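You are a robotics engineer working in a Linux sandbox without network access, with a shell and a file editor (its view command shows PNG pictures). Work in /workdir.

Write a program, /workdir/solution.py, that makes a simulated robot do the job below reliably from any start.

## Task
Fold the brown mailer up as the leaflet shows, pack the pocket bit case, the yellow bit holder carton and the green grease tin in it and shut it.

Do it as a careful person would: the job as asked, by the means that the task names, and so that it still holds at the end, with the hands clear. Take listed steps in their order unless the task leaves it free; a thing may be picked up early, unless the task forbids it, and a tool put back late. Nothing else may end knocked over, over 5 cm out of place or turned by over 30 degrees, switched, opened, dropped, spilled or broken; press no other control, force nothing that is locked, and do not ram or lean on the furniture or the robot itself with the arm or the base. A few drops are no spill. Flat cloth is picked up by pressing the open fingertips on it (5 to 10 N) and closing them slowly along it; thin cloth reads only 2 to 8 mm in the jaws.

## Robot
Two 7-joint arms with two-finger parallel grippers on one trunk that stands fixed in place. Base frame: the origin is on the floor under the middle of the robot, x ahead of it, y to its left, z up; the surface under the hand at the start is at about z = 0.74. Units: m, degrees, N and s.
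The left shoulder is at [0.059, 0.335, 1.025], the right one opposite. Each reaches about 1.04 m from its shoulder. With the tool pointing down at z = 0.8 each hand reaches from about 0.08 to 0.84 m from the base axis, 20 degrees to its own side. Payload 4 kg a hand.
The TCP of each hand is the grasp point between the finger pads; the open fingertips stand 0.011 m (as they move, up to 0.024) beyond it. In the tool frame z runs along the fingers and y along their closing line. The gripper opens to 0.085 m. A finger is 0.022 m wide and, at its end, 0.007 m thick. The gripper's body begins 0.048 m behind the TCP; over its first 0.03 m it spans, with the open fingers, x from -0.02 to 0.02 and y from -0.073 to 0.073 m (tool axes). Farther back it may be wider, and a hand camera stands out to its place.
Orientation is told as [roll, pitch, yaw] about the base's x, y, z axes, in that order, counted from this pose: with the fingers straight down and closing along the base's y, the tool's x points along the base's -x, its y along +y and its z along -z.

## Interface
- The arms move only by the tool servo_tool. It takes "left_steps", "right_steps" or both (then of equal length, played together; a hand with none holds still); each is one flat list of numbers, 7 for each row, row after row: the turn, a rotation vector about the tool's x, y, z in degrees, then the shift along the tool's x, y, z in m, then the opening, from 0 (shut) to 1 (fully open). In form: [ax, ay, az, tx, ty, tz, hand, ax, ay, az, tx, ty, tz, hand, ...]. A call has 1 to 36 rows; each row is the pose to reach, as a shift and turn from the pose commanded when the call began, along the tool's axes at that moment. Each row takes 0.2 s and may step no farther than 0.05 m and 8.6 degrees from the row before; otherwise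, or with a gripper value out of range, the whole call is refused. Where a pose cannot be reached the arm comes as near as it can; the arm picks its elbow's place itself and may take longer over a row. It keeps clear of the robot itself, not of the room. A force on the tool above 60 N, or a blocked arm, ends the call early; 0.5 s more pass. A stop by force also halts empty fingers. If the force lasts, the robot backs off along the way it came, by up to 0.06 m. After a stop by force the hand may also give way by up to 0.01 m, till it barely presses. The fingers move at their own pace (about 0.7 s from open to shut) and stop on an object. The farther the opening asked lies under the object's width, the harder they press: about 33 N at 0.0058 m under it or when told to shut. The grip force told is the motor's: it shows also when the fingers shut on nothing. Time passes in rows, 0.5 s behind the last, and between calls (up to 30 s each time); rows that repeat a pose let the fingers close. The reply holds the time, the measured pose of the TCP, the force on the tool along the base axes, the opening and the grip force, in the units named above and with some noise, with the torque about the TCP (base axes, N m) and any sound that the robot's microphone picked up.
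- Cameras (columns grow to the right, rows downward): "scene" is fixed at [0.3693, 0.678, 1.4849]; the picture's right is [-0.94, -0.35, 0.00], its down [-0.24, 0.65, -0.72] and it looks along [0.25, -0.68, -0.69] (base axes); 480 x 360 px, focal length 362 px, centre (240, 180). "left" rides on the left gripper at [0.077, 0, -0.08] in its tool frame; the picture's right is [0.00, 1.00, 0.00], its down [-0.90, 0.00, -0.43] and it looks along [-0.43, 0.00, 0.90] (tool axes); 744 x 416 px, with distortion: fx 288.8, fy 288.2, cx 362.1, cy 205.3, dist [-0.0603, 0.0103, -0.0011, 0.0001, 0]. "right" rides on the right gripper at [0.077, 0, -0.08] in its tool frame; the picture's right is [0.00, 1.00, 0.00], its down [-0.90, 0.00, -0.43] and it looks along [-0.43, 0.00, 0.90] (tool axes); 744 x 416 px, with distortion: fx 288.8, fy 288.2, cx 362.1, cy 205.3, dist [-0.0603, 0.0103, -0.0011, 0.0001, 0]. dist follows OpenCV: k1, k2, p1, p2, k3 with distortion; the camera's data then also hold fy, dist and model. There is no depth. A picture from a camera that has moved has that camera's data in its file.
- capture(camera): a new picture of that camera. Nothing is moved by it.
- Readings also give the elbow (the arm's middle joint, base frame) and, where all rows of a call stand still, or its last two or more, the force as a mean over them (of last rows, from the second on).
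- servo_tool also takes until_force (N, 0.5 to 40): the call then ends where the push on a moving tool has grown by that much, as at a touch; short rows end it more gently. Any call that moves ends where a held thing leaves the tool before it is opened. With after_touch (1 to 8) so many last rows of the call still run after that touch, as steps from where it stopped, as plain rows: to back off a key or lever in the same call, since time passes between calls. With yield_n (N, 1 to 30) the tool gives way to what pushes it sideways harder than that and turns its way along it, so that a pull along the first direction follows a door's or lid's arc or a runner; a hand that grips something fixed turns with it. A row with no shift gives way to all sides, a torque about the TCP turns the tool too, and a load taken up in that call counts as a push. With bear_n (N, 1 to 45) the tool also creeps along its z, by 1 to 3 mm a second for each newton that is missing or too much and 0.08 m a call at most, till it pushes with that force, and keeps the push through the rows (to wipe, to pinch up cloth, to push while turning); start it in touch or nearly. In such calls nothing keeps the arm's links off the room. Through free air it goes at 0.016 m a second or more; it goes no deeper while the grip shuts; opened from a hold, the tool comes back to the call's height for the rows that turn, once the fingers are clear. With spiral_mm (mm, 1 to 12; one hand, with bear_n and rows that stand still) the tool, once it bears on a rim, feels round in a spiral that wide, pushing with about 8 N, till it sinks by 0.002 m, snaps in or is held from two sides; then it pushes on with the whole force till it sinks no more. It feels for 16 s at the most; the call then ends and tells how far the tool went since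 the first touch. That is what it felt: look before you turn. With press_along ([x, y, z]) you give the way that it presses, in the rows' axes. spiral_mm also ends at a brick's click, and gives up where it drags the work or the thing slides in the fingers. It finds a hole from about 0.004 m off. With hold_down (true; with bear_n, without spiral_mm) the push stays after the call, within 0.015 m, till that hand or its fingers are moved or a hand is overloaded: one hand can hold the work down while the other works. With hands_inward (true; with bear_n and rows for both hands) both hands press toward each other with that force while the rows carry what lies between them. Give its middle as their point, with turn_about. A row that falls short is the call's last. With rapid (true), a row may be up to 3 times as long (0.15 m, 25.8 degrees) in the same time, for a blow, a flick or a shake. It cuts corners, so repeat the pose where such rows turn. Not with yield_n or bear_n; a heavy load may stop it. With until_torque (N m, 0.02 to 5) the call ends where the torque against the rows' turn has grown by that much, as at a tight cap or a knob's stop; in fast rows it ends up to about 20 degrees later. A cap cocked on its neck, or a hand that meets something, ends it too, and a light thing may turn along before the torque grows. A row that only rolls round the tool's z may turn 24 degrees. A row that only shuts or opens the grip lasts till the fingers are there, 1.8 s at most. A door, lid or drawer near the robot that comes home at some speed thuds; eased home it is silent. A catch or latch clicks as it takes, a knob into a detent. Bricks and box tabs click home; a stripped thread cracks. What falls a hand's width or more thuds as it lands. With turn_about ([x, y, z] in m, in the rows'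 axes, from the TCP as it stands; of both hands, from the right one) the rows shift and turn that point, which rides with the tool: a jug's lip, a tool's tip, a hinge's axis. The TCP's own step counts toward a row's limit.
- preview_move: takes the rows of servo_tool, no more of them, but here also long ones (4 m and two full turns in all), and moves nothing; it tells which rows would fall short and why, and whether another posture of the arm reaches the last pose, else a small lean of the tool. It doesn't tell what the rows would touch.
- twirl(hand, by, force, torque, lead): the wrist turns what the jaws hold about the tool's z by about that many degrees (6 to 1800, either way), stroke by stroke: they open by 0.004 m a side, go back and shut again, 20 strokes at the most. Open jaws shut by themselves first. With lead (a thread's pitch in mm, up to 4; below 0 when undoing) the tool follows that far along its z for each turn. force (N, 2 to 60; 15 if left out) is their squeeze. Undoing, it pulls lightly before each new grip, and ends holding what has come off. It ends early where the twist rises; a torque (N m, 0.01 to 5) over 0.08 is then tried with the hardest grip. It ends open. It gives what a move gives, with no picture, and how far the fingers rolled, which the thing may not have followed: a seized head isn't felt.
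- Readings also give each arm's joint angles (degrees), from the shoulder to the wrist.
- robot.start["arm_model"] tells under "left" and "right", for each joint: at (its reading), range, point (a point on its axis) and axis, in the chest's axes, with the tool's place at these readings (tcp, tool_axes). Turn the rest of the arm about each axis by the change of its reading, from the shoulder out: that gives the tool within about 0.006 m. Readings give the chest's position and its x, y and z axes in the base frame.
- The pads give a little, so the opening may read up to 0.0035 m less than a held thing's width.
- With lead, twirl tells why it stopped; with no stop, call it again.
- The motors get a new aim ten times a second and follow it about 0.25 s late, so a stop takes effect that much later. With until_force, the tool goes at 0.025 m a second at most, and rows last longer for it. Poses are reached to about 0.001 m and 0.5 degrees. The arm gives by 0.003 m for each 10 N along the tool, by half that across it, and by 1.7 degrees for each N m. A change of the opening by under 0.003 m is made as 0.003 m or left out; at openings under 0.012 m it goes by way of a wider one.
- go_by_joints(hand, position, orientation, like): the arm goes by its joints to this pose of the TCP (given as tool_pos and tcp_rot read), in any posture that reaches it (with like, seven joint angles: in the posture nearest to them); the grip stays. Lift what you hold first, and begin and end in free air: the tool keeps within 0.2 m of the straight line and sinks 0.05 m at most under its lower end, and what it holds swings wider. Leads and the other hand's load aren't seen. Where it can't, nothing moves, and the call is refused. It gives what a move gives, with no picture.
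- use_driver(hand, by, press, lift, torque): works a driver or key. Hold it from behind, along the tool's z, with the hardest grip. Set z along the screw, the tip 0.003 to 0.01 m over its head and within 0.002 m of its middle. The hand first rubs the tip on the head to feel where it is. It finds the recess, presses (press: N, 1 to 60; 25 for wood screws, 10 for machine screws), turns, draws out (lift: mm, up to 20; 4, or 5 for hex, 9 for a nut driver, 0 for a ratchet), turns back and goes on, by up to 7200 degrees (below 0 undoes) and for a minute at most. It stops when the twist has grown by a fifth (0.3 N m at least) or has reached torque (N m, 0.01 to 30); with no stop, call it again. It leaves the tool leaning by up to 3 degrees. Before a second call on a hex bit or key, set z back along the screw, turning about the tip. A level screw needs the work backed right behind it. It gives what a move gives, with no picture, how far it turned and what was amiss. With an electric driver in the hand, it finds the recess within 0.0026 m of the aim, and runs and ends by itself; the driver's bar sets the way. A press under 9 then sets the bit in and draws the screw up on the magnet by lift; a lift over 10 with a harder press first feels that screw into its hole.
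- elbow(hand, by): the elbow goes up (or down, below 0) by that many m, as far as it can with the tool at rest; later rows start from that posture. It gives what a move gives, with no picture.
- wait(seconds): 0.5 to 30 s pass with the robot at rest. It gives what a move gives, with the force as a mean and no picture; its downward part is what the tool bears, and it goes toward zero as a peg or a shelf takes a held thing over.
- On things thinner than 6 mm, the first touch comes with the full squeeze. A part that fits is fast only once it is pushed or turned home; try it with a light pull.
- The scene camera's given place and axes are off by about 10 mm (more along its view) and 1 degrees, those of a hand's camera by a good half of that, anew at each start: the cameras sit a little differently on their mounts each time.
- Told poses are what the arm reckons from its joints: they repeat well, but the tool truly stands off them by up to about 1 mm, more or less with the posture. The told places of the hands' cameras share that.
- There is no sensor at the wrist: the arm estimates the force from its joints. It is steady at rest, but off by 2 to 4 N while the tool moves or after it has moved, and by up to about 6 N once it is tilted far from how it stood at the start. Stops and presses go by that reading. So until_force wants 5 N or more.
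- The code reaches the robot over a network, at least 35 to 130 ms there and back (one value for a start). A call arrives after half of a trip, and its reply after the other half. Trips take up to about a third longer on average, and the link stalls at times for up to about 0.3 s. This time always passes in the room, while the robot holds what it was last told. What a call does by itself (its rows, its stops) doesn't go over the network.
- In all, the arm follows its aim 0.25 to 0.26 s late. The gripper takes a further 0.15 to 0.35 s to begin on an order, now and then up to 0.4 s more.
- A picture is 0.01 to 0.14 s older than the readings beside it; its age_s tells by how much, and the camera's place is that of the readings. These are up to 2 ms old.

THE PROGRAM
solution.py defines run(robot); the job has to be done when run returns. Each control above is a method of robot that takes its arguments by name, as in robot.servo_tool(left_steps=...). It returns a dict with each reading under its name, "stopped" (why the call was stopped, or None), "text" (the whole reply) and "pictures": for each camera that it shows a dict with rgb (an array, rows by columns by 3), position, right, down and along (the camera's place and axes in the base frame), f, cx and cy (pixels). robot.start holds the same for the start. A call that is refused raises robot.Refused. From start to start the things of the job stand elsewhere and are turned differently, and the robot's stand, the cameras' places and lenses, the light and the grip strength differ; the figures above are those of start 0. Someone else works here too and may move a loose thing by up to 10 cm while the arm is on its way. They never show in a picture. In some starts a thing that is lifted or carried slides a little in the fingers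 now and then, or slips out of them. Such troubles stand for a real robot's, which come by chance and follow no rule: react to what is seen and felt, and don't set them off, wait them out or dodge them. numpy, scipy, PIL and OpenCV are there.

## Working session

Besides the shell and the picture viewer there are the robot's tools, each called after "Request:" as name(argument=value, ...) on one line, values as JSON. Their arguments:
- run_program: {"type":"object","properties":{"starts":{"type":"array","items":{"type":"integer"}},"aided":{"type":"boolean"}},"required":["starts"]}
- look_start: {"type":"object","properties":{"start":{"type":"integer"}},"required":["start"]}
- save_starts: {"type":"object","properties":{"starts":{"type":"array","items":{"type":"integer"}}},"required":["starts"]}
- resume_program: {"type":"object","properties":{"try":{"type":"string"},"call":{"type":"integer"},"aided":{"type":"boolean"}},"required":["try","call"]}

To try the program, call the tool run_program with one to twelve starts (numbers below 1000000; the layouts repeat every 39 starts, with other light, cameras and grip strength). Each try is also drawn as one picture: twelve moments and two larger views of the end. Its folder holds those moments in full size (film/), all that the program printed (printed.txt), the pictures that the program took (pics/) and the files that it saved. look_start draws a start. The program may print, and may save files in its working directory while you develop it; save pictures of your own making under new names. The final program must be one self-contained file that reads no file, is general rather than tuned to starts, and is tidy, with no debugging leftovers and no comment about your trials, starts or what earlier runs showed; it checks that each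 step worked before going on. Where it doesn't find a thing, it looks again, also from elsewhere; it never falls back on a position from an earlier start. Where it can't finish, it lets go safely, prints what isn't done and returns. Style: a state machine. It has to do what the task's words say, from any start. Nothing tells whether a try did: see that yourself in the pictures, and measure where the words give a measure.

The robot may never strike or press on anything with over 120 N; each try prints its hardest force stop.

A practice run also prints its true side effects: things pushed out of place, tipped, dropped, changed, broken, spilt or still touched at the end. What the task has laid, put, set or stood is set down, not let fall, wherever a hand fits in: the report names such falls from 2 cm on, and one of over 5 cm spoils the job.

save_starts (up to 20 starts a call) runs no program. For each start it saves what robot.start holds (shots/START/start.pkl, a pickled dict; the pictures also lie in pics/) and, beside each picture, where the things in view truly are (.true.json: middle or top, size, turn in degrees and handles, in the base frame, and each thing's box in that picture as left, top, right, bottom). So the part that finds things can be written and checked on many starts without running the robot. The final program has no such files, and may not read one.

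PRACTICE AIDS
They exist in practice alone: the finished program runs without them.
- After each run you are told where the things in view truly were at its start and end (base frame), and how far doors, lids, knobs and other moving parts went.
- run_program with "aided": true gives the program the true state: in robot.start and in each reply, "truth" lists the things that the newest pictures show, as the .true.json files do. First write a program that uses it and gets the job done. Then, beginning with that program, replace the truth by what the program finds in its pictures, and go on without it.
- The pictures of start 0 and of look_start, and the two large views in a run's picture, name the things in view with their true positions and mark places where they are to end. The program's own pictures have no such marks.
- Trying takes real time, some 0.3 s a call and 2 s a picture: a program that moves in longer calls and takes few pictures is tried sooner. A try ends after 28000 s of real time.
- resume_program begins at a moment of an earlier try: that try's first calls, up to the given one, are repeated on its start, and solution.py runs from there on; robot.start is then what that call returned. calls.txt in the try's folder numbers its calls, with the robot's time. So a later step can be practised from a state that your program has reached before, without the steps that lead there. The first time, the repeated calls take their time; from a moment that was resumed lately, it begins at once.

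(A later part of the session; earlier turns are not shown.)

```bash
cd /workdir; cat dev/src/10_motion.py dev/src/20_shapes.py
```

```text
import itertools
import re

import cv2
import numpy as np
from scipy.spatial.transform import Rotation

LEFT, RIGHT = -1, 1
NAME = {LEFT: "left", RIGHT: "right"}
TABLE = 740.0
CARD = 2.8
OPEN = 85.0
POSTURE = [-36, 19, -38, 99, 12, 67, 130]
DOWN = np.diag([-1.0, 1.0, -1.0])


class Trouble(Exception):
    """A step did not work."""


def vec(*values):
    return np.array(values, float)


def rot(axis, degrees):
    return Rotation.from_euler(axis, degrees, degrees=True).as_matrix()


def sin(degrees):
    return np.sin(np.radians(degrees))


def cos(degrees):
    return np.cos(np.radians(degrees))


def tip_depth(gap):
    """How far the fingertips stand beyond the TCP at this opening."""
    return 24.3 - 57.15 * (1 - np.sqrt(1 - (gap / 114.3 - 0.0924) ** 2))


class Frame:
    """A frame on the table: X to the right, Y away from the robot, z up."""

    def __init__(self, x, y, yaw):
        self.x, self.y, self.yaw = x, y, yaw
        self.origin, self.axes = vec(x, y, TABLE), rot("z", yaw)

    def point(self, *local):
        return self.origin + self.axes @ vec(*local)

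    def local(self, point):
        return (np.asarray(point) - self.origin) @ self.axes

    def pose(self, side, at, gap, out=0, back=0, turn=0, swing=0, spot=(0, 0)):
        """Hand pose with its fingertips at a point whose X counts toward the hand's own side.

        The upright hand has its camera toward the front. It is turned (camera inward at 90),
        leant outward, leant back and swung about the vertical, in that order. The spot
        (toward the camera, along the closing line toward the hand's own side) picks the
        point of the fingertips that is placed."""
        axes = (self.axes @ rot("z", side * swing) @ rot("x", -back) @ rot("y", side * out)
                @ rot("z", 90 - side * turn) @ DOWN)
        tip = vec(spot[0], -side * spot[1], tip_depth(gap))
        return self.point(side * at[0], at[1], at[2]) - axes @ tip, axes, gap


class Arms:
    """Moves both hands through poses (TCP, tool axes, opening) given in the base frame."""

    def __init__(self, robot):
        self.robot, self.reply = robot, robot.start
        self.aim, self.clicks = {}, 0
        for side in NAME:
            gap = self.gap(side)
            self.aim[side] = (*self.measured(side), 0.0 if gap < 4 else min(gap, OPEN))

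    def measured(self, side):
        name = NAME[side]
        return 1000 * vec(*self.reply[name + "_tool_pos"]), rot("xyz", self.reply[name + "_tcp_rot"]) @ DOWN

    def gap(self, side):
        return 1000 * self.reply[NAME[side] + "_width"]

    def force(self, side):
        return vec(*self.reply[NAME[side] + "_force"])

    def sync(self, side):
        self.aim[side] = (*self.measured(side), self.aim[side][2])

    def rows(self, side, poses, step):
        rows, (p0, r0, g0) = [], self.aim[side]
        for p1, r1, g1 in poses:
            turn = Rotation.from_matrix(r0.T @ r1).as_rotvec()
            count = int(np.ceil(max(np.linalg.norm(p1 - p0) / step, np.degrees(np.linalg.norm(turn)) / 8.3, 1) - 1e-6))
            for part in np.arange(1, count + 1) / count:
                rows.append((p0 + part * (p1 - p0), r0 @ Rotation.from_rotvec(part * turn).as_matrix(), g0 + part * (g1 - g0)))
            p0, r0, g0 = p1, r1, g1
        return rows

    def play(self, paths, step=45.0, carrying=False, **options):
        """Runs the paths of one or both hands together, no farther than step in a row."""
        rows = {side: self.rows(side, poses, step) for side, poses in paths.items()}
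        count = max(map(len, rows.values()))
        rows = {side: (path + path[-1:] * count)[:count] for side, path in rows.items()}
        for first in range(0, count, 36):
            steps = {}
            for side, path in rows.items():
                p0, r0, _ = self.aim[side]
                steps[NAME[side] + "_steps"] = [
                    round(float(value), 6) for p, r, gap in path[first:first + 36]
                    for value in (*Rotation.from_matrix(r0.T @ r).as_rotvec(degrees=True), *(p - p0) @ r0 / 1000, gap / OPEN)]
            self.reply = self.robot.servo_tool(**steps, **options)
            lines = self.reply["text"].split("\n")
            self.clicks += any("heard" in line and "click" in line for line in lines)
            ended = self.reply["stopped"] or next((line for line in lines if "out of reach" in line), None)
            for side, path in rows.items():
                self.aim[side] = path[first:first + 36][-1]
                if ended or "bear_n" in options:
                    self.sync(side)
            if ended and "held thing" in ended and not carrying:
                done = first + int((re.findall(r"row (\d+)", ended) or [1])[0]) - 1
                return self.play({side: path[min(done, count - 1):] for side, path in rows.items()}, step, **options)
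            if ended:
                raise Trouble(ended)

    def go(self, side, *poses, step=45.0, **options):
        self.play({side: poses}, step, **options)

    def arc(self, side, pose, first, last, by=6):
        """Follows a pose that depends on an angle."""
        self.go(side, *map(pose, np.linspace(first, last, int(abs(last - first) / by) + 2)))

    def jump(self, side, pose):
        """Goes to a pose by the joints, into the posture from which all the folds can be reached."""
        position, axes, _ = pose
        self.reply = self.robot.go_by_joints(hand=NAME[side], position=(position / 1000).tolist(), like=POSTURE,
                                             orientation=Rotation.from_matrix(axes @ DOWN).as_euler("xyz", degrees=True).tolist())
        self.sync(side)
        self.go(side, pose)

    def shifted(self, side, shift, gap=None):
        p, r, now = self.aim[side]
        return p + shift, r, now if gap is None else gap

    def grip(self, side, gap):
        self.go(side, self.shifted(side, 0, gap))

    def bear(self, side, poses, force, **options):
        """Runs a path while the hand presses down."""
        self.go(side, *poses, step=12, bear_n=force, press_along=[float(value) for value in -self.aim[side][1][2]], **options)

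    def press(self, side, force):
        """Presses down and keeps pressing while the other hand works."""
        self.bear(side, [self.aim[side]] * 6, force, hold_down=True)

    def withdraw(self, side, shift):
        """Takes a hand that may be pressing into free air."""
        self.go(side, self.shifted(side, vec(*shift)), step=25)
        self.sync(side)

    def wait(self, seconds):
        self.reply = self.robot.wait(seconds=seconds)


def slab(outline, low, high):
    return vec(*[(x, y, z) for z in (low, high) for x, y in outline])


def mirrored(half):
    return [*half, *[(-x, y) for x, y in half]]


def rounded(x, y, radius):
    """The corner at (x, y) of an outline round the origin, rounded off."""
    return [(x - np.sign(x) * radius * (1 - cos(a)), y - np.sign(y) * radius * (1 - sin(a))) for a in range(0, 91, 18)]


class Body:
    """A thing made of convex parts on hinges, and what is believed of its place and angles.

    A part is (name, parent, direction from the hinge, the hinge's distance, corners)."""

    def __init__(self, name, paint, parts):
        self.name, self.paint = name, paint
        names = [part[0] for part in parts]
        self.keys = ["x", "y", "z", "yaw", "pitch", "roll"] + names[1:]
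        self.values = np.zeros(len(self.keys))
        self.corners = [part[4] for part in parts]
        self.size = np.linalg.norm(np.concatenate(self.corners)[:, :2], axis=1).max()
        self.parents = [None] + [names.index(part[1]) for part in parts[1:]]
        outward = vec(*[(*part[2], 0) for part in parts])
        self.pivots = outward * vec(*[part[3] for part in parts])[:, None] + (0, 0, CARD / 2)
        self.hinges = np.cross(outward, (0, 0, 1))
        self.moved_by = np.zeros((len(parts), len(self.keys)))
        self.moved_by[:, :6] = 1
        for index, parent in enumerate(self.parents[1:], 1):
            self.moved_by[index] = self.moved_by[parent]
            self.moved_by[index, 5 + index] = 1

    def __getitem__(self, key):
        return self.values[self.keys.index(key)]

    def __setitem__(self, key, value):
        self.values[self.keys.index(key)] = value

    @property
    def frame(self):
        return Frame(self["x"], self["y"], self["yaw"])

    def parts(self):
        return self.placed(self.values)[0]

    def placed(self, values):
        """The parts' corners, and for each value how a point p moves with it: shift + turn x p."""
        axes = Rotation.from_euler("ZYX", values[3:6], degrees=True).as_matrix()
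        frames = [(axes, values[:3] + (0, 0, TABLE))]
        turns, centres = [vec(0, 0, 0)] * 3 + [vec(0, 0, 1), axes[:, 1], axes[:, 0]], [frames[0][1]] * 6
        folds = Rotation.from_rotvec(self.hinges * np.radians(np.r_[0, values[6:]])[:, None]).as_matrix()
        for parent, fold, pivot, hinge in zip(self.parents[1:], folds[1:], self.pivots[1:], self.hinges[1:]):
            axes, origin = frames[parent]
            frames.append((axes @ fold, origin + axes @ (pivot - fold @ pivot)))
            turns.append(axes @ hinge)
            centres.append(origin + axes @ pivot)
        turns = np.radians(turns)
        shifts = np.cross(centres, turns) + np.eye(len(turns), 3)
        return [corners @ axes.T + origin for corners, (axes, origin) in zip(self.corners, frames)], shifts, turns


def mailer():
    """The blank, with X to the right and Y toward the lid."""
    def panel(name, parent, direction, hinge, outline):
        return name, parent, direction, hinge, slab(outline, 0, CARD)

    parts = [panel("base", None, (0, 0), 0, mirrored([(98.3, -51.5), (98.3, 51.5)])),
             panel("front", "base", (0, -1), 51.5, mirrored([(95, -51.5), (95, -109)])),
             panel("back", "base", (0, 1), 51.5, mirrored([(95, 51.5), (95, 109.8)])),
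             panel("lid", "back", (0, 1), 109.8, mirrored([(87, 109.8), (87, 209.6)])),
             panel("tuck", "lid", (0, 1), 209.6, mirrored([(83, 209.6), *rounded(83, 261, 20)]))]
    ear = [(95, 54.5), (142, 54.5), (142, 91), (118, 108), (95, 108)]
    sides = [("front ear", "front", 95, [(x, -y) for x, y in ear]),
             ("back ear", "back", 95, ear),
             ("wing", "lid", 87, [(87, 112), (97, 115), (112, 122), (127, 137), (137, 155), (137, 186), (87, 203)]),
             ("outer", "base", 98.3, [(98.3, -53), (156.3, -53), (156.3, 53), (98.3, 53)]),
             ("top", "outer", 156.3, [(156.3, -53), (163.1, -53), (163.1, 53), (156.3, 53)]),
             ("inner", "top", 163.1, [(163.1, -49), (219, -46), (219, 46), (163.1, 49)])]
    for side in NAME:
        for name, parent, hinge, outline in sides:
            parent = (parent, side) if parent in ("outer", "top") else parent
            parts.append(panel((name, side), parent, (side, 0), hinge, [(side * x, y) for x, y in outline]))
    return Body("brown mailer", "card", parts)


class Item(Body):
    """A thing to pack. Only its upper part, from paint_from on, has its colour."""

    def __init__(self, name, paint, size, radius, paint_from, squeeze, berth):
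        self.length, self.width, self.height = size
        self.round, self.squeeze, self.berth = self.length == self.width, squeeze, berth
        outline = mirrored([*rounded(size[0] / 2, size[1] / 2, radius), *rounded(size[0] / 2, -size[1] / 2, radius)])
        super().__init__(name, paint, [("body", None, (0, 0), 0, slab(outline, paint_from, self.height))])


def items():
    """In the order of packing, each with its berth: its X in the box and the height of its underside when let go."""
    return [Item("pocket bit case", "purple", (96, 48, 17), 4, 9, 4, (-27, 16)),
            Item("green grease tin", "green", (51, 51, 16), 25.5, 10, 4, (49.5, 17)),
            Item("yellow bit holder carton", "yellow", (110, 36, 16), 0, 0, 3, (0, 21.5))]
```

```bash
cd /workdir; cat dev/src/40_poses.py; cat dev/src/50_job.py
```

```text
def upright(point, yaw, gap):
    return point + vec(0, 0, tip_depth(gap)), rot("z", yaw) @ DOWN, gap


def parked(side):
    return upright(vec(450, -side * 380, TABLE + 230), -side * 45, 40)


def lookout(box, side):
    """Beside the mailer, clear of it and of the other hand, with all of it in the picture."""
    return Frame(box.x, box.y, -90).pose(side, (215, -45, 185), 40, out=40, turn=50)


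def under_lid(box, angle, x=58):
    """The left fingers under the tuck flap, with the back wall at this angle."""
    depth = 11 * abs(cos(angle)) + 13 * abs(sin(angle)) + 1.4
    at = x, 51.5 + 178 * cos(angle) + depth * sin(angle), 1.4 + 178 * sin(angle) - depth * cos(angle)
    return box.pose(LEFT, at, 0, out=72, turn=90, swing=np.interp(angle, [70, 140], [0, 25]))


def under_front(box, angle):
    """The left fingers as a ramp under the edge of the front wall."""
    along, outside = vec(-cos(angle), sin(angle)), vec(-sin(angle), -cos(angle))
    overlap = np.interp(angle, [0, 35], [28, 12]) * (vec(-sin(30), cos(30)) if angle < 60 else along)
    return box.pose(LEFT, (65, *(vec(-51.5, 1.4) + 57.5 * along + 1.4 * outside - overlap)), 0, back=-30, spot=(-11, 0))


def behind_ear(box, side, end, angle):
    """Shut fingers on the outside of an ear; the end is 1 at the back wall and -1 at the front."""
    depth = 1.4 + 11 * abs(cos(angle)) + 4 * abs(sin(angle))
    x, inward = 95 + 36 * cos(angle) + depth * sin(angle), 36 * sin(angle) - depth * cos(angle)
    y = 53.6 - inward if end > 0 else inward - 51.5
    return box.pose(side, (x, y, 19), 0, out=45, swing=np.interp(angle, [90, 150], [0, -15]) * (end > 0))


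def on_front(box, side, gap, away=0):
    return box.pose(side, (35 + away / 2, -51.8, 21.4 + away), gap, out=35, back=-1, turn=90)


def on_lid(box, side, angle, gap, away=0):
    radius = 105 + away / 2
    return box.pose(side, (76 + 0.87 * away, 51.5 + radius * cos(angle), 1.4 + radius * sin(angle)), gap, out=60, back=90 - angle, turn=90)


def on_side(box, side, gap, away=0):
    return box.pose(side, (94.9, -5 - away * sin(30), 30 + away * cos(30)), gap, back=-30)


def on_tuck(box, side, angle, gap, away=0):
    radius = 27 + 0.17 * away
    return box.pose(side, (52 + away, 53 - radius * sin(angle), 159.5 + radius * cos(angle)), gap, out=80, back=-angle, turn=270)


def at_wing(box, side, x, y, gap):
    """The front fingertip at this distance behind the upright lid, level with the wing's tip."""
    return box.pose(side, (x, 52.5 + y, 113), gap, out=80, turn=90, spot=(0, gap / 2))


def behind_wing(box, side, angle):
    depth = np.interp(angle, [0, 60, 110], [13, 7, 2])
    return at_wing(box, side, 87 + 35 * cos(angle) + depth * sin(angle), depth * cos(angle) - 35 * sin(angle),
                   np.interp(angle, [30, 80, 110, 145], [0, 45, 45, 34]))


def astride_tuck(box, side, angle, tuck=112):
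    """One finger on the lid and one on the tuck flap, which keeps the flap bent in while the lid comes down."""
    back = np.interp(angle, [0, 20, 62, 90], [0, 0, -27, -15])
    corner = vec(52.5 - 99.8 * sin(angle), 59.7 + 99.8 * cos(angle))
    tip = corner + 30 * vec(-sin(angle + tuck), cos(angle + tuck)) + 1.4 * vec(cos(angle + tuck), sin(angle + tuck))
    outside = vec(cos(angle), sin(angle))
    gap = (1.4 - (tip - corner) @ outside) / (vec(cos(back), -sin(back)) @ outside)
    return box.pose(side, (40, *tip), gap, back=back, turn=90, spot=(0, gap / 2))


def over_lid(box, side, angle, back=0):
    at = 40, 52.5 - 72 * sin(angle) + 1.4 * cos(angle), 59.7 + 72 * cos(angle) + 1.4 * sin(angle)
    return box.pose(side, at, 55, back=back, turn=90, spot=(0, -27.5))


REACH = 728
GRIP_DEPTH = 9
LOCKED = {"outer": 89.5, "top": 92.5, "inner": 87, "front ear": 89.4, "back ear": 89.4}


def require(condition, complaint):
    if not condition:
        raise Trouble(complaint)


class Job:
    """The state machine. Each state does one step, checks it and names the next state."""

    def __init__(self, robot):
        self.robot, self.arms = robot, Arms(robot)
        self.cameras, self.table = {side: Camera() for side in NAME}, Table()
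        self.box, self.items = mailer(), items()
        self.slack = {hinge: 2.0 for hinge in self.box.keys[6:]}
        self.edge, self.holds, self.locked, self.packed = None, {}, [], []

    # Looking

    def look(self, side):
        return View(self.robot.capture(camera=NAME[side])["pictures"][NAME[side]], self.cameras[side])

    def see(self, side, expected=()):
        """Measures the mailer from where the hand stands, with these hinges thought to be at these angles."""
        view, box = self.look(side), self.box
        for hinge, angle in dict(expected).items():
            box[hinge] = angle
        start = box.values.copy()
        for span, turn in ((14, 4), (126, 35)):
            box.values = start.copy()
            search(box, view, span, turn)
            for hinge in dict(expected):
                scan(box, view, hinge, range(-40, 131, 4))
            if refine(box, [view], {"x": 10, "y": 10, "yaw": 5, **self.slack, **dict.fromkeys(expected, 10)}) > FOUND:
                return box.frame
        box.values = start
        raise Trouble("the mailer is not where it was, or not in the shape it should have")

    def inspect(self, side, expected=()):
        self.arms.go(side, lookout(self.box.frame, side))
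        return self.see(side, expected)

    def overviews(self):
        """Pictures of the table from ever new places."""
        for x, y, yaw in ((520, 330, 10), (640, 200, 90), (480, 120, 10), (640, 400, 170), (400, 330, 90)):
            for side in (RIGHT, LEFT):
                self.arms.go(side, parked(side), upright(vec(x, -side * y, TABLE + 250), -side * yaw, 40))
                yield self.look(side)
                self.arms.go(side, upright(vec(450, -side * 380, TABLE + 230), -side * 80, 40), parked(side))

    def find(self, body, views):
        """Finds a body in the first of these pictures that shows it, or else looks about for it."""
        turn = 180 if body is self.box else 0 if body.round else 90
        require(any(spot(body, view, turn) > FOUND for view in itertools.chain(views, self.overviews())), f"the {body.name} is not to be seen")

    # Holding

    def hold(self, side, part):
        """Has this hand, and no other, hold the mailer down by its front wall, its lid or its side wall."""
        arms = self.arms
        if self.holds.get(side) != part:
            if part == "lid":
                self.hold(-side, "front")
            else:
                self.release(-side)
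            self.release(side)
            box = self.inspect(side)
            if part == "lid":
                angle = min(self.box["back"], 85)
                arms.go(side, box.pose(side, (200, 20, 190), 70, out=45, turn=45), on_lid(box, side, angle, 70, 90), on_lid(box, side, angle, 70))
                arms.go(side, *[on_lid(box, side, angle, 0)] * 4)
                arms.arc(side, lambda angle: on_lid(box, side, angle, 0), angle, 91)
                self.box["back"] = 90
            else:
                grip = on_front if part == "front" else on_side
                arms.go(side, grip(box, side, 40, 90), grip(box, side, 40))
                arms.go(side, *[grip(box, side, 0)] * 4)
            self.holds[side] = part
            arms.press(side, 8 if part == "lid" else 10)
            require(1 < arms.gap(side) < 13, f"the fingers have missed the mailer's {part}")
        self.release(-side)

    def release(self, side):
        if self.holds.pop(side, None):
            self.arms.grip(side, 40)
            self.arms.withdraw(side, -110 * self.arms.aim[side][1][:, 2])
            self.arms.go(side, lookout(self.box.frame, side))

    def drag(self, x, near, far):
        """Slides the mailer square to the table's edge, till it stands no more than near before or far beyond x."""
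        for _ in range(7):
            box, flat = self.box.frame, self.box["back"] < 20
            turn = (-90 - box.yaw + 180) % 360 - 180
            if -near < box.x - x < far and abs(box.y) < 15 and abs(turn) < 3:
                return
            start = box.point(0, 40 * flat, 0)
            end = start + (0.01, 0, 0) if abs(turn) > 70 else Frame(x, 0, -90).point(0, 40 * flat, 0)
            end = end + (end - start) * (0.08 + 3 / np.linalg.norm(end - start))
            turn = np.clip(turn, -70, 70)
            side = LEFT if (start[1] > 0 if flat else turn < 0) else RIGHT
            yaw = -side * 50 - turn / 2 if flat else -turn
            self.arms.go(-side, parked(-side))
            self.arms.go(side, upright(start + (0, 0, 150 if flat else 220), yaw, OPEN))
            if np.linalg.norm(self.see(side).origin - box.origin) > 6:
                continue
            self.arms.go(side, upright(start + (0, 0, 30), yaw, OPEN), upright(start + (0, 0, 6), yaw, OPEN))
            self.arms.bear(side, [self.arms.aim[side]] * 3, 15)
            height = self.arms.aim[side][0][2] - tip_depth(OPEN) - TABLE
            self.arms.bear(side, [upright(end + (0, 0, height), yaw + turn, OPEN)], 15)
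            self.arms.withdraw(side, (0, 0, 60 if flat else 220))
            self.box["yaw"] = (box.yaw + turn + 270) % 360 - 270
            self.box.values[:2] = (end - rot("z", self.box["yaw"]) @ (0, 40 * flat, 0))[:2]
            self.inspect(side)
        raise Trouble("the mailer does not slide into place")

    def slide(self, x):
        """Slides the mailer along with the right hand, which presses on its floor, and lets it go."""
        self.arms.bear(RIGHT, [self.arms.shifted(RIGHT, vec(x - self.box["x"], 0, 0))], 15)
        self.box["x"] += 0.92 * (x - self.box["x"])
        self.arms.withdraw(RIGHT, (0, 0, 90))

    def workplace(self):
        return max(505, self.edge + 90)

    # Carrying

    def grasp(self, item):
        """The hand, its frame and its outward lean for taking an item across its width."""
        side = LEFT if item["y"] > 0 else RIGHT
        shoulder = vec(59, -side * 335, 1025)
        toward = shoulder - item.frame.origin
        inward = np.degrees(np.arctan2(side * toward[1], side * toward[0]))
        for lean in range(0, 49, 6):
            middle = (inward + 270) % 360 - 270 if lean else -90
            yaw = middle if item.round else middle + (item["yaw"] - middle + 90) % 180 - 90
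            frame = Frame(item["x"], item["y"], yaw)
            position, axes, _ = frame.pose(side, (0, 0, 70), OPEN, out=lean, back=-4, turn=90)
            if np.linalg.norm(position - 309.5 * axes[:, 2] - shoulder) < REACH:
                return side, frame, lean
        raise Trouble(f"the {item.name} lies out of reach")

    def pick(self, item):
        """Lifts an item a little; tells the hand that has it."""
        arms, side = self.arms, None
        for _ in range(5):
            last, (side, frame, lean) = side, self.grasp(item)
            if side != last:
                arms.go(-side, parked(-side))
                arms.go(side, upright(vec(min(frame.x, 650), -side * max(abs(frame.y), 250), TABLE + 170), -side * 120, OPEN))

            def over(height, gap):
                lowest = item["z"] + item.height - GRIP_DEPTH + 6 * sin(lean)
                return frame.pose(side, (0, 0, lowest + height), gap, out=lean, back=-4, turn=90)

            arms.go(side, over(60, OPEN))
            aimed = item.values.copy()
            self.find(item, [self.look(side)])
            if np.linalg.norm(item.values[:2] - aimed[:2]) < 8 and np.allclose(arms.aim[side][0], over(60, OPEN)[0]):
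                break
        else:
            raise Trouble(f"the {item.name} does not lie still")
        side, frame, lean = self.grasp(item)
        arms.go(side, over(20, item.width + 16), over(0, item.width + 16), step=15)
        arms.go(side, *[over(0, item.width + 3)] * 2, *[over(0, item.width - item.squeeze)] * 4)
        self.carried = side, item, arms.measured(side), item.values.copy()
        self.carry(over(25, item.width - item.squeeze), step=12)
        return side

    def carry(self, *poses, step=30.0):
        """Moves the carried item and measures where it then is."""
        side, item, (p0, r0), values = self.carried
        self.arms.go(side, *poses, step=step, carrying=True)
        p1, r1 = self.arms.measured(side)
        item.values[:3] = p1 + r1 @ r0.T @ (values[:3] + (0, 0, TABLE) - p0) - (0, 0, TABLE)
        item.values[3:] = Rotation.from_matrix(r1 @ r0.T @ Rotation.from_euler("ZYX", values[3:], degrees=True).as_matrix()).as_euler("ZYX", degrees=True)
        require(self.measure(item, side, {"x": 4, "y": 4, "z": 2, "yaw": 1, "pitch": 4}), f"the {item.name} has slipped out of the fingers")
        self.carried = side, item, (p1, r1), item.values.copy()

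    def measure(self, item, side, spreads):
        return refine(item, [self.look(side)], spreads, reaches=(16, 10, 6, 4, 3, 2)) > 0.4

    def unload(self, gap, *retreat):
        side = self.carried[0]
        self.arms.go(side, *[self.arms.shifted(side, 0, gap)] * 4)
        self.carried = None
        self.arms.go(side, *[self.arms.shifted(side, vec(*shift)) for shift in retreat], step=15)

    # States

    def survey(self):
        """Finds the things and the table's edge, and learns how each hand camera sits from pictures of the blank."""
        arms, box = self.arms, self.box
        views = {side: [View(self.robot.start["pictures"][NAME[side]], self.cameras[side])] for side in NAME}
        for side in NAME:
            arms.jump(side, parked(side))
        self.find(box, views[LEFT] + views[RIGHT])
        x, y, _ = box.frame.point(0, 50, 0)
        middle = Frame(np.clip(x, 450, 590), np.clip(y, -90, 90), -90)
        for side in NAME:
            for pose in (parked(side), lookout(Frame(self.box["x"], middle.y, -90), side), middle.pose(side, (50, -50, 220), 40, turn=5),
                         middle.pose(side, (60, 0, 200), 40, out=20, turn=90), middle.pose(side, (80, 10, 170), 40, turn=175)):
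                arms.go(side, pose)
                views[side].append(self.look(side))
            arms.go(side, middle.pose(side, (200, -30, 220), 40, turn=90), parked(side))
        self.calibrate(views[LEFT] + views[RIGHT])
        for view in views[LEFT] + views[RIGHT]:
            self.table.add(view)
        self.edge = self.table.front_edge() - 5
        for item in self.items:
            self.find(item, [view for pair in zip(*views.values()) for view in pair])
        return self.make_room

    def calibrate(self, views):
        mounts = [camera.mount for camera in self.cameras.values()]
        fit = refine(self.box, views, {"x": 20, "y": 20, "yaw": 5}, (20, 14, 9, 6, 4, 3, 2, 2), mounts)
        require(fit > 0.7, "the pictures of the blank do not agree")

    def make_room(self):
        """Moves items that lie in the way of the folding, or too far off for an upright hand."""
        box, table = self.box, self.table
        work = Frame(self.workplace(), 0, -90)
        swept = [vec(*[work.point(x, y, 0) for x in (-295, 295) for y in (-50, 15)])]
        turn = (-90 - box["yaw"] + 180) % 360 - 180
        stations = [(*box.frame.point(0, 40, 0)[:2], box["yaw"] + part * turn) for part in ((0, 0.6) if abs(turn) > 70 else (0,))]
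        stations += [(self.edge + 78, 0, box["yaw"] + turn), (work.x + 40, 0, box["yaw"] + turn)]
        for first, last in zip(stations, stations[1:]):
            for x, y, yaw in np.linspace(first, last, 20):
                swept += box.placed(np.r_[Frame(x, y, yaw).point(0, -40, 0)[:2], 0, yaw, box.values[4:]])[0]
        needed = table.covered(swept)
        for item in self.items:
            if table.distance(needed)[table.covered(item.parts()) > 0].min() > 8 and self.grasp(item)[2] == 0:
                continue
            side = self.pick(item)
            taken = needed | table.covered([other.parts()[0] for other in self.items if other is not item])
            room = table.distance(taken | 1 - (table.bare | table.distance(table.covered(item.parts())).__lt__(12)))
            span = np.linalg.norm(table.cells[..., :2] - (59, -side * 335), axis=-1)
            merit = np.minimum(room, item.size + 30) - 0.03 * np.linalg.norm(table.cells - item.frame.origin, axis=-1)
            merit[(span > 685) | (-side * table.cells[..., 1] < 200)] = -np.inf
            shift = table.cells.reshape(-1, 3)[merit.argmax()] - item.frame.origin
            self.carry(self.arms.shifted(side, shift))
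            self.arms.go(side, self.arms.shifted(side, vec(0, 0, 1.5 - item["z"])), step=6)
            item["z"] = item["pitch"] = item["roll"] = 0
            self.unload(item.width + 14, (0, 0, 70))
            self.arms.go(side, upright(self.arms.aim[side][0] + (-40, 0, 70), -side * 120, 40), parked(side))
        return self.lift_back_wall

    def lift_back_wall(self):
        """Tips the blank over the table's edge to get a finger under the lid, and bends the back wall up."""
        arms = self.arms
        self.drag(self.edge + 38, 7, 6)
        box = self.box.frame
        arms.play({LEFT: [box.pose(LEFT, (160, 220, 100), 0, out=72, turn=90)], RIGHT: [box.pose(RIGHT, (0, -102, z), OPEN) for z in (40, 6)]})
        arms.go(RIGHT, box.pose(RIGHT, (0, -102, 3 - 0.42 * (91 + self.edge - box.x)), OPEN), step=5)
        arms.go(LEFT, under_lid(box, 19, 130), under_lid(box, 19))
        arms.go(RIGHT, box.pose(RIGHT, (0, -102, 0), OPEN), step=5)
        floor = [box.pose(RIGHT, (-10, -15, z), OPEN, back=-15, spot=(11, 0)) for z in (50, 20, 4)]
        arms.go(RIGHT, box.pose(RIGHT, (0, -102, 50), OPEN), *floor[:2])
        arms.go(RIGHT, floor[2], step=5)
        arms.press(RIGHT, 30)
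        arms.arc(LEFT, lambda angle: under_lid(box, angle), 20, 102)
        arms.arc(LEFT, lambda angle: under_lid(box, angle), 102, 32)
        arms.go(LEFT, under_lid(box, 32, 140))
        self.slide(self.edge + 88)
        self.inspect(RIGHT, {"back": 46})
        require(self.box["back"] > 30, "the back wall has not come up")
        return self.crease_back_wall

    def crease_back_wall(self):
        """Folds the back wall far over, so that it springs back to nearly upright."""
        arms, box = self.arms, self.box.frame
        start = self.box["back"] - 16
        flap = [box.pose(RIGHT, (180, 5, z), 80, out=35, turn=90, spot=(-11, 0)) for z in (70, 7)]
        arms.play({RIGHT: flap, LEFT: [under_lid(box, start, 140), under_lid(box, start)]})
        arms.press(RIGHT, 40)
        arms.arc(LEFT, lambda angle: under_lid(box, angle), start, 146)
        arms.wait(9)
        arms.arc(LEFT, lambda angle: under_lid(box, angle), 146, 62)
        arms.go(LEFT, under_lid(box, 62, 170), under_lid(box, 62, 220), lookout(box, LEFT))
        arms.withdraw(RIGHT, (0, 0, 80))
        self.inspect(RIGHT, {"back": 76})
        require(self.box["back"] > 64, "the back wall does not stay up")
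        return self.fold_front_wall

    def fold_front_wall(self):
        """Folds the front wall, which overhangs the table's edge, far over."""
        arms = self.arms
        if not 68 < self.box["x"] - self.edge < 91 or abs(self.box["yaw"] + 90) > 5:
            self.drag(self.edge + 82, 12, 8)
        box = self.box.frame
        start = max(self.box["front"] - 15, 0)
        floor = [box.pose(RIGHT, (x, y, z), OPEN, back=-10, spot=(11, 0)) for x, y, z in ((160, -10, 110), (45, 16, 90), (45, 16, 7))]
        arms.play({RIGHT: floor, LEFT: [lookout(box, LEFT), box.pose(LEFT, (140, -120, 100), 0, back=-10)]})
        arms.press(RIGHT, 40)
        position, axes, _ = under_front(box, start)
        arms.go(LEFT, *[(position + box.axes @ shift, axes, 0) for shift in ((0, -20, 70), (0, -20, 0), (0, -10, 0))])
        arms.arc(LEFT, lambda angle: under_front(box, angle), start, 167)
        arms.wait(9)
        arms.arc(LEFT, lambda angle: under_front(box, angle), 167, 75)
        arms.go(LEFT, arms.shifted(LEFT, vec(0, 0, 70)), lookout(box, LEFT))
        self.slide(self.workplace())
        self.box["back"] -= 3
        self.inspect(RIGHT, {"front": 93, ("front ear", RIGHT): -35, ("front ear", LEFT): -35})
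        require(self.box["front"] > 85, "the front wall does not stay up")
        return self.fold_ears

    def fold_ears(self):
        arms = self.arms
        for side, (ear, end) in itertools.product(NAME, (("back ear", 1), ("front ear", -1))):
            if self.box[ear, side] < 60:
                self.hold(-side, "front")
                box = self.inspect(side)
                start = -22 if end > 0 else -50
                arms.go(side, box.pose(side, (190, end * 20, 90), 0, out=45), box.pose(side, (180, 80 if end > 0 else -105, 40), 0, out=45))
                arms.arc(side, lambda angle: behind_ear(box, side, end, angle), start, 150, by=10)
                arms.wait(2)
                arms.arc(side, lambda angle: behind_ear(box, side, end, angle), 150, 55, by=12)
                arms.go(side, arms.shifted(side, box.axes @ (side * 50, 0, 50)))
                self.inspect(side, {(ear, side): 80})
                require(self.box[ear, side] > 60, f"the {NAME[side]} {ear} does not stay in")
        return self.lift_flaps

    def lift_flaps(self):
        """Rubs the end of each side flap off the table with a finger pad, so that a fingertip fits under it."""
        arms = self.arms
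        for side in (RIGHT, LEFT):
            if self.box["inner", side] < 14:
                self.hold(-side, "front")
                box = self.inspect(side)

                def pad(x, z, out=12):
                    return box.pose(side, (x, -24, z), OPEN, out=out, spot=(0, OPEN / 2))

                arms.go(side, pad(227, 50), pad(227, 8))
                arms.go(side, pad(226, -0.5), pad(214, -0.5), pad(212, 10), pad(207, 20, 16), pad(199, 30, 24), step=3.5)
                arms.go(side, pad(187, 42, 32), pad(180, 48, 36), step=6)
                arms.go(side, pad(215, 45, 30), pad(235, 80, 30))
                self.inspect(side, {("inner", side): 24})
                require(self.box["inner", side] >= 14, f"the {NAME[side]} side flap has not come off the table")
        return self.lock_side_walls

    def lock_side_walls(self):
        """Stands each outer wall up, rolls its inner wall over the ears and presses the tab into its slot."""
        arms = self.arms
        for side in (RIGHT, LEFT):
            if side not in self.locked:
                self.hold(-side, "side" if self.locked else "lid")
                box = self.inspect(side)

                def finger(x, z, gap=22, out=46):
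                    return box.pose(side, (x, -14, z), gap, out=out, spot=(0, -gap / 2))

                def astride(z, gap):
                    return box.pose(side, (94.9, -14, z), gap)

                arms.go(side, box.pose(side, (290, -14, 90), 0, out=30), finger(240, 30, 0), finger(235, 8, 0), finger(205, 8, 0))
                arms.go(side, finger(185, 25, 0), finger(172, 40, 0), finger(155, 55, 10), finger(130, 70), finger(105, 76), step=10)
                arms.go(side, finger(92, 77), finger(83, 70, 22, 35), finger(79, 60, 22, 18), finger(79.5, 50, 21, 4), finger(80, 42, 21, 0), step=3)
                arms.wait(2)
                clicks = arms.clicks
                arms.go(side, finger(80, 21, 21, 0), step=4)
                arms.go(side, *[finger(100.5 - gap, 21, gap, 0) for gap in (19, 17, 15, 13)], *[astride(21, 0)] * 6)
                for _ in range(6):
                    if arms.gap(side) > 10.5:
                        arms.wait(0.5)
                arms.grip(side, 30)
                arms.go(side, astride(75, 30), *[astride(75, 0)] * 4, astride(64, 0))
                arms.press(side, 18)
                arms.withdraw(side, (0, 0, 30))
                arms.go(side, box.pose(side, (130, -45, 120), 0, out=15))
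                locked = {(part, side): angle for part, angle in LOCKED.items()}
                for hinge, angle in {**locked, "front": 89.3, "back": 89.3}.items():
                    self.box[hinge] = angle
                self.inspect(side, {("outer", side): LOCKED["outer"]})
                require(arms.clicks > clicks and self.box["outer", side] > 84, f"the {NAME[side]} side wall has not locked")
                self.slack.update(dict.fromkeys((*locked, "front", "back"), 0.3))
                self.locked.append(side)
        return self.pack

    def pack(self):
        """Lays the case and the tin side by side on the floor and the carton on both."""
        arms = self.arms
        for item in self.items:
            if item not in self.packed:
                for side in NAME:
                    self.release(side)
                side = self.pick(item)
                box, gap = self.inspect(-side), item.width - item.squeeze
                depth = item.height - GRIP_DEPTH

                def over(x, y, z):
                    return box.pose(side, (side * x, y, z + depth), gap, back=-4, turn=90)

                x, z = item.berth
                y = box.local(item.frame.origin)[1]
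                self.carry(over(side * max(245, side * box.local(item.frame.origin)[0]), y, 30), over(side * 245, -45, 30), over(side * 200, -45, 76))
                self.carry(over(x, -45, 76), over(x, -17, 76))
                arms.go(side, over(x, -7, 66), over(x, -7, 42), step=8, carrying=True)
                arms.go(side, over(x, -7, z), step=5, carrying=True)
                self.unload(item.width + 4, (0, 0, 50), box.axes @ (0, -25, 75))
                item.values[:] = *box.point(x, -7, 0)[:2], z - 13 if z < 20 else 19.8, box.yaw, 0, 0
                require(self.measure(item, side, {"x": 5, "y": 5, "z": 1, "yaw": 5}), f"the {item.name} does not lie in the box")
                self.packed.append(item)
                arms.go(side, box.pose(side, (190, -50, 130), 40, out=10, turn=80))
                self.inspect(side)
        return self.fold_tuck

    def fold_tuck(self):
        arms, side = self.arms, RIGHT
        self.hold(-side, "side")
        box = self.inspect(side)
        start = self.box["tuck"]
        arms.go(side, box.pose(side, (220, 0, 200), 50, out=35, turn=160), box.pose(side, (200, 30, 210), 50, out=45, turn=270),
                on_tuck(box, side, start, 50, 110), on_tuck(box, side, start, 50))
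        arms.go(side, *[on_tuck(box, side, start, 0)] * 4)
        arms.arc(side, lambda angle: on_tuck(box, side, angle, 0), start, 112)
        arms.wait(4)
        arms.arc(side, lambda angle: on_tuck(box, side, angle, 0), 112, 62, by=8)
        arms.grip(side, 30)
        arms.go(side, on_tuck(box, side, 62, 30, 110), box.pose(side, (220, 20, 200), 0, out=45, turn=200))
        self.inspect(side, {"tuck": 63})
        require(self.box["tuck"] > 45, "the tuck flap does not stay bent")
        return self.fold_wings

    def fold_wings(self):
        """Pinches each wing flat onto the lid, so that it springs back to square."""
        arms = self.arms
        for side in (RIGHT, LEFT):
            if self.box["wing", side] < 87:
                self.hold(-side, "side")
                box = self.inspect(side)
                arms.go(side, box.pose(side, (220, 60, 170), 0, out=55, turn=90), at_wing(box, side, 200, 30, 0), at_wing(box, side, 170, 30, 0))
                arms.arc(side, lambda angle: behind_wing(box, side, angle), -25, 145, by=8)
                arms.go(side, at_wing(box, side, 54, -12, 20), *[at_wing(box, side, 54, -1.4, 0)] * 5)
                arms.go(side, at_wing(box, side, 54, -12, 20), *[behind_wing(box, side, angle) for angle in (145, 145, 130, 115, 100, 85, 70)],
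                        at_wing(box, side, 190, -35, 45))
                self.inspect(side, {("wing", side): 94})
                require(self.box["wing", side] >= 87, f"the {NAME[side]} wing does not stay bent")
        return self.shut_lid

    def shut_lid(self):
        """Brings the lid down with wings and tuck flap inside, while the left hand presses on its wall."""
        arms = self.arms
        for side in NAME:
            self.release(side)
        box = self.inspect(LEFT)
        arms.go(LEFT, *[box.pose(LEFT, (66.3 + 0.6 * z, 0, z), 70, out=22, turn=turn) for z, turn in ((230, 90), (230, 180), (230, 270), (63, 270))])
        arms.press(LEFT, 25)
        box = self.inspect(RIGHT)
        above = [box.pose(RIGHT, (40, 23, z), 50, turn=90, spot=(0, 25)) for z in (215, 185, 150)]
        arms.go(RIGHT, box.pose(RIGHT, (190, 10, 230), 50, out=30, turn=90), *above[:2])
        arms.go(RIGHT, above[2], astride_tuck(box, RIGHT, 2), step=6)
        arms.arc(RIGHT, lambda angle: astride_tuck(box, RIGHT, angle), 2, 68, by=2.3)
        arms.go(RIGHT, over_lid(box, RIGHT, 69, -15))
        arms.arc(RIGHT, lambda angle: over_lid(box, RIGHT, angle), 70, 88, by=2)
        arms.press(RIGHT, 15)
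        arms.withdraw(RIGHT, (0, 0, 70))
        arms.go(RIGHT, lookout(box, RIGHT))
        arms.withdraw(LEFT, (0, 0, 70))
        arms.go(LEFT, box.pose(LEFT, (200, 0, 200), 40, out=25, turn=160), lookout(box, LEFT))
        arms.wait(3)
        self.box["tuck"] = self.box["wing", LEFT] = self.box["wing", RIGHT] = 90
        self.inspect(RIGHT, {"lid": 90})
        require(self.box["lid"] > 86, "the lid does not stay shut")
        return None
```

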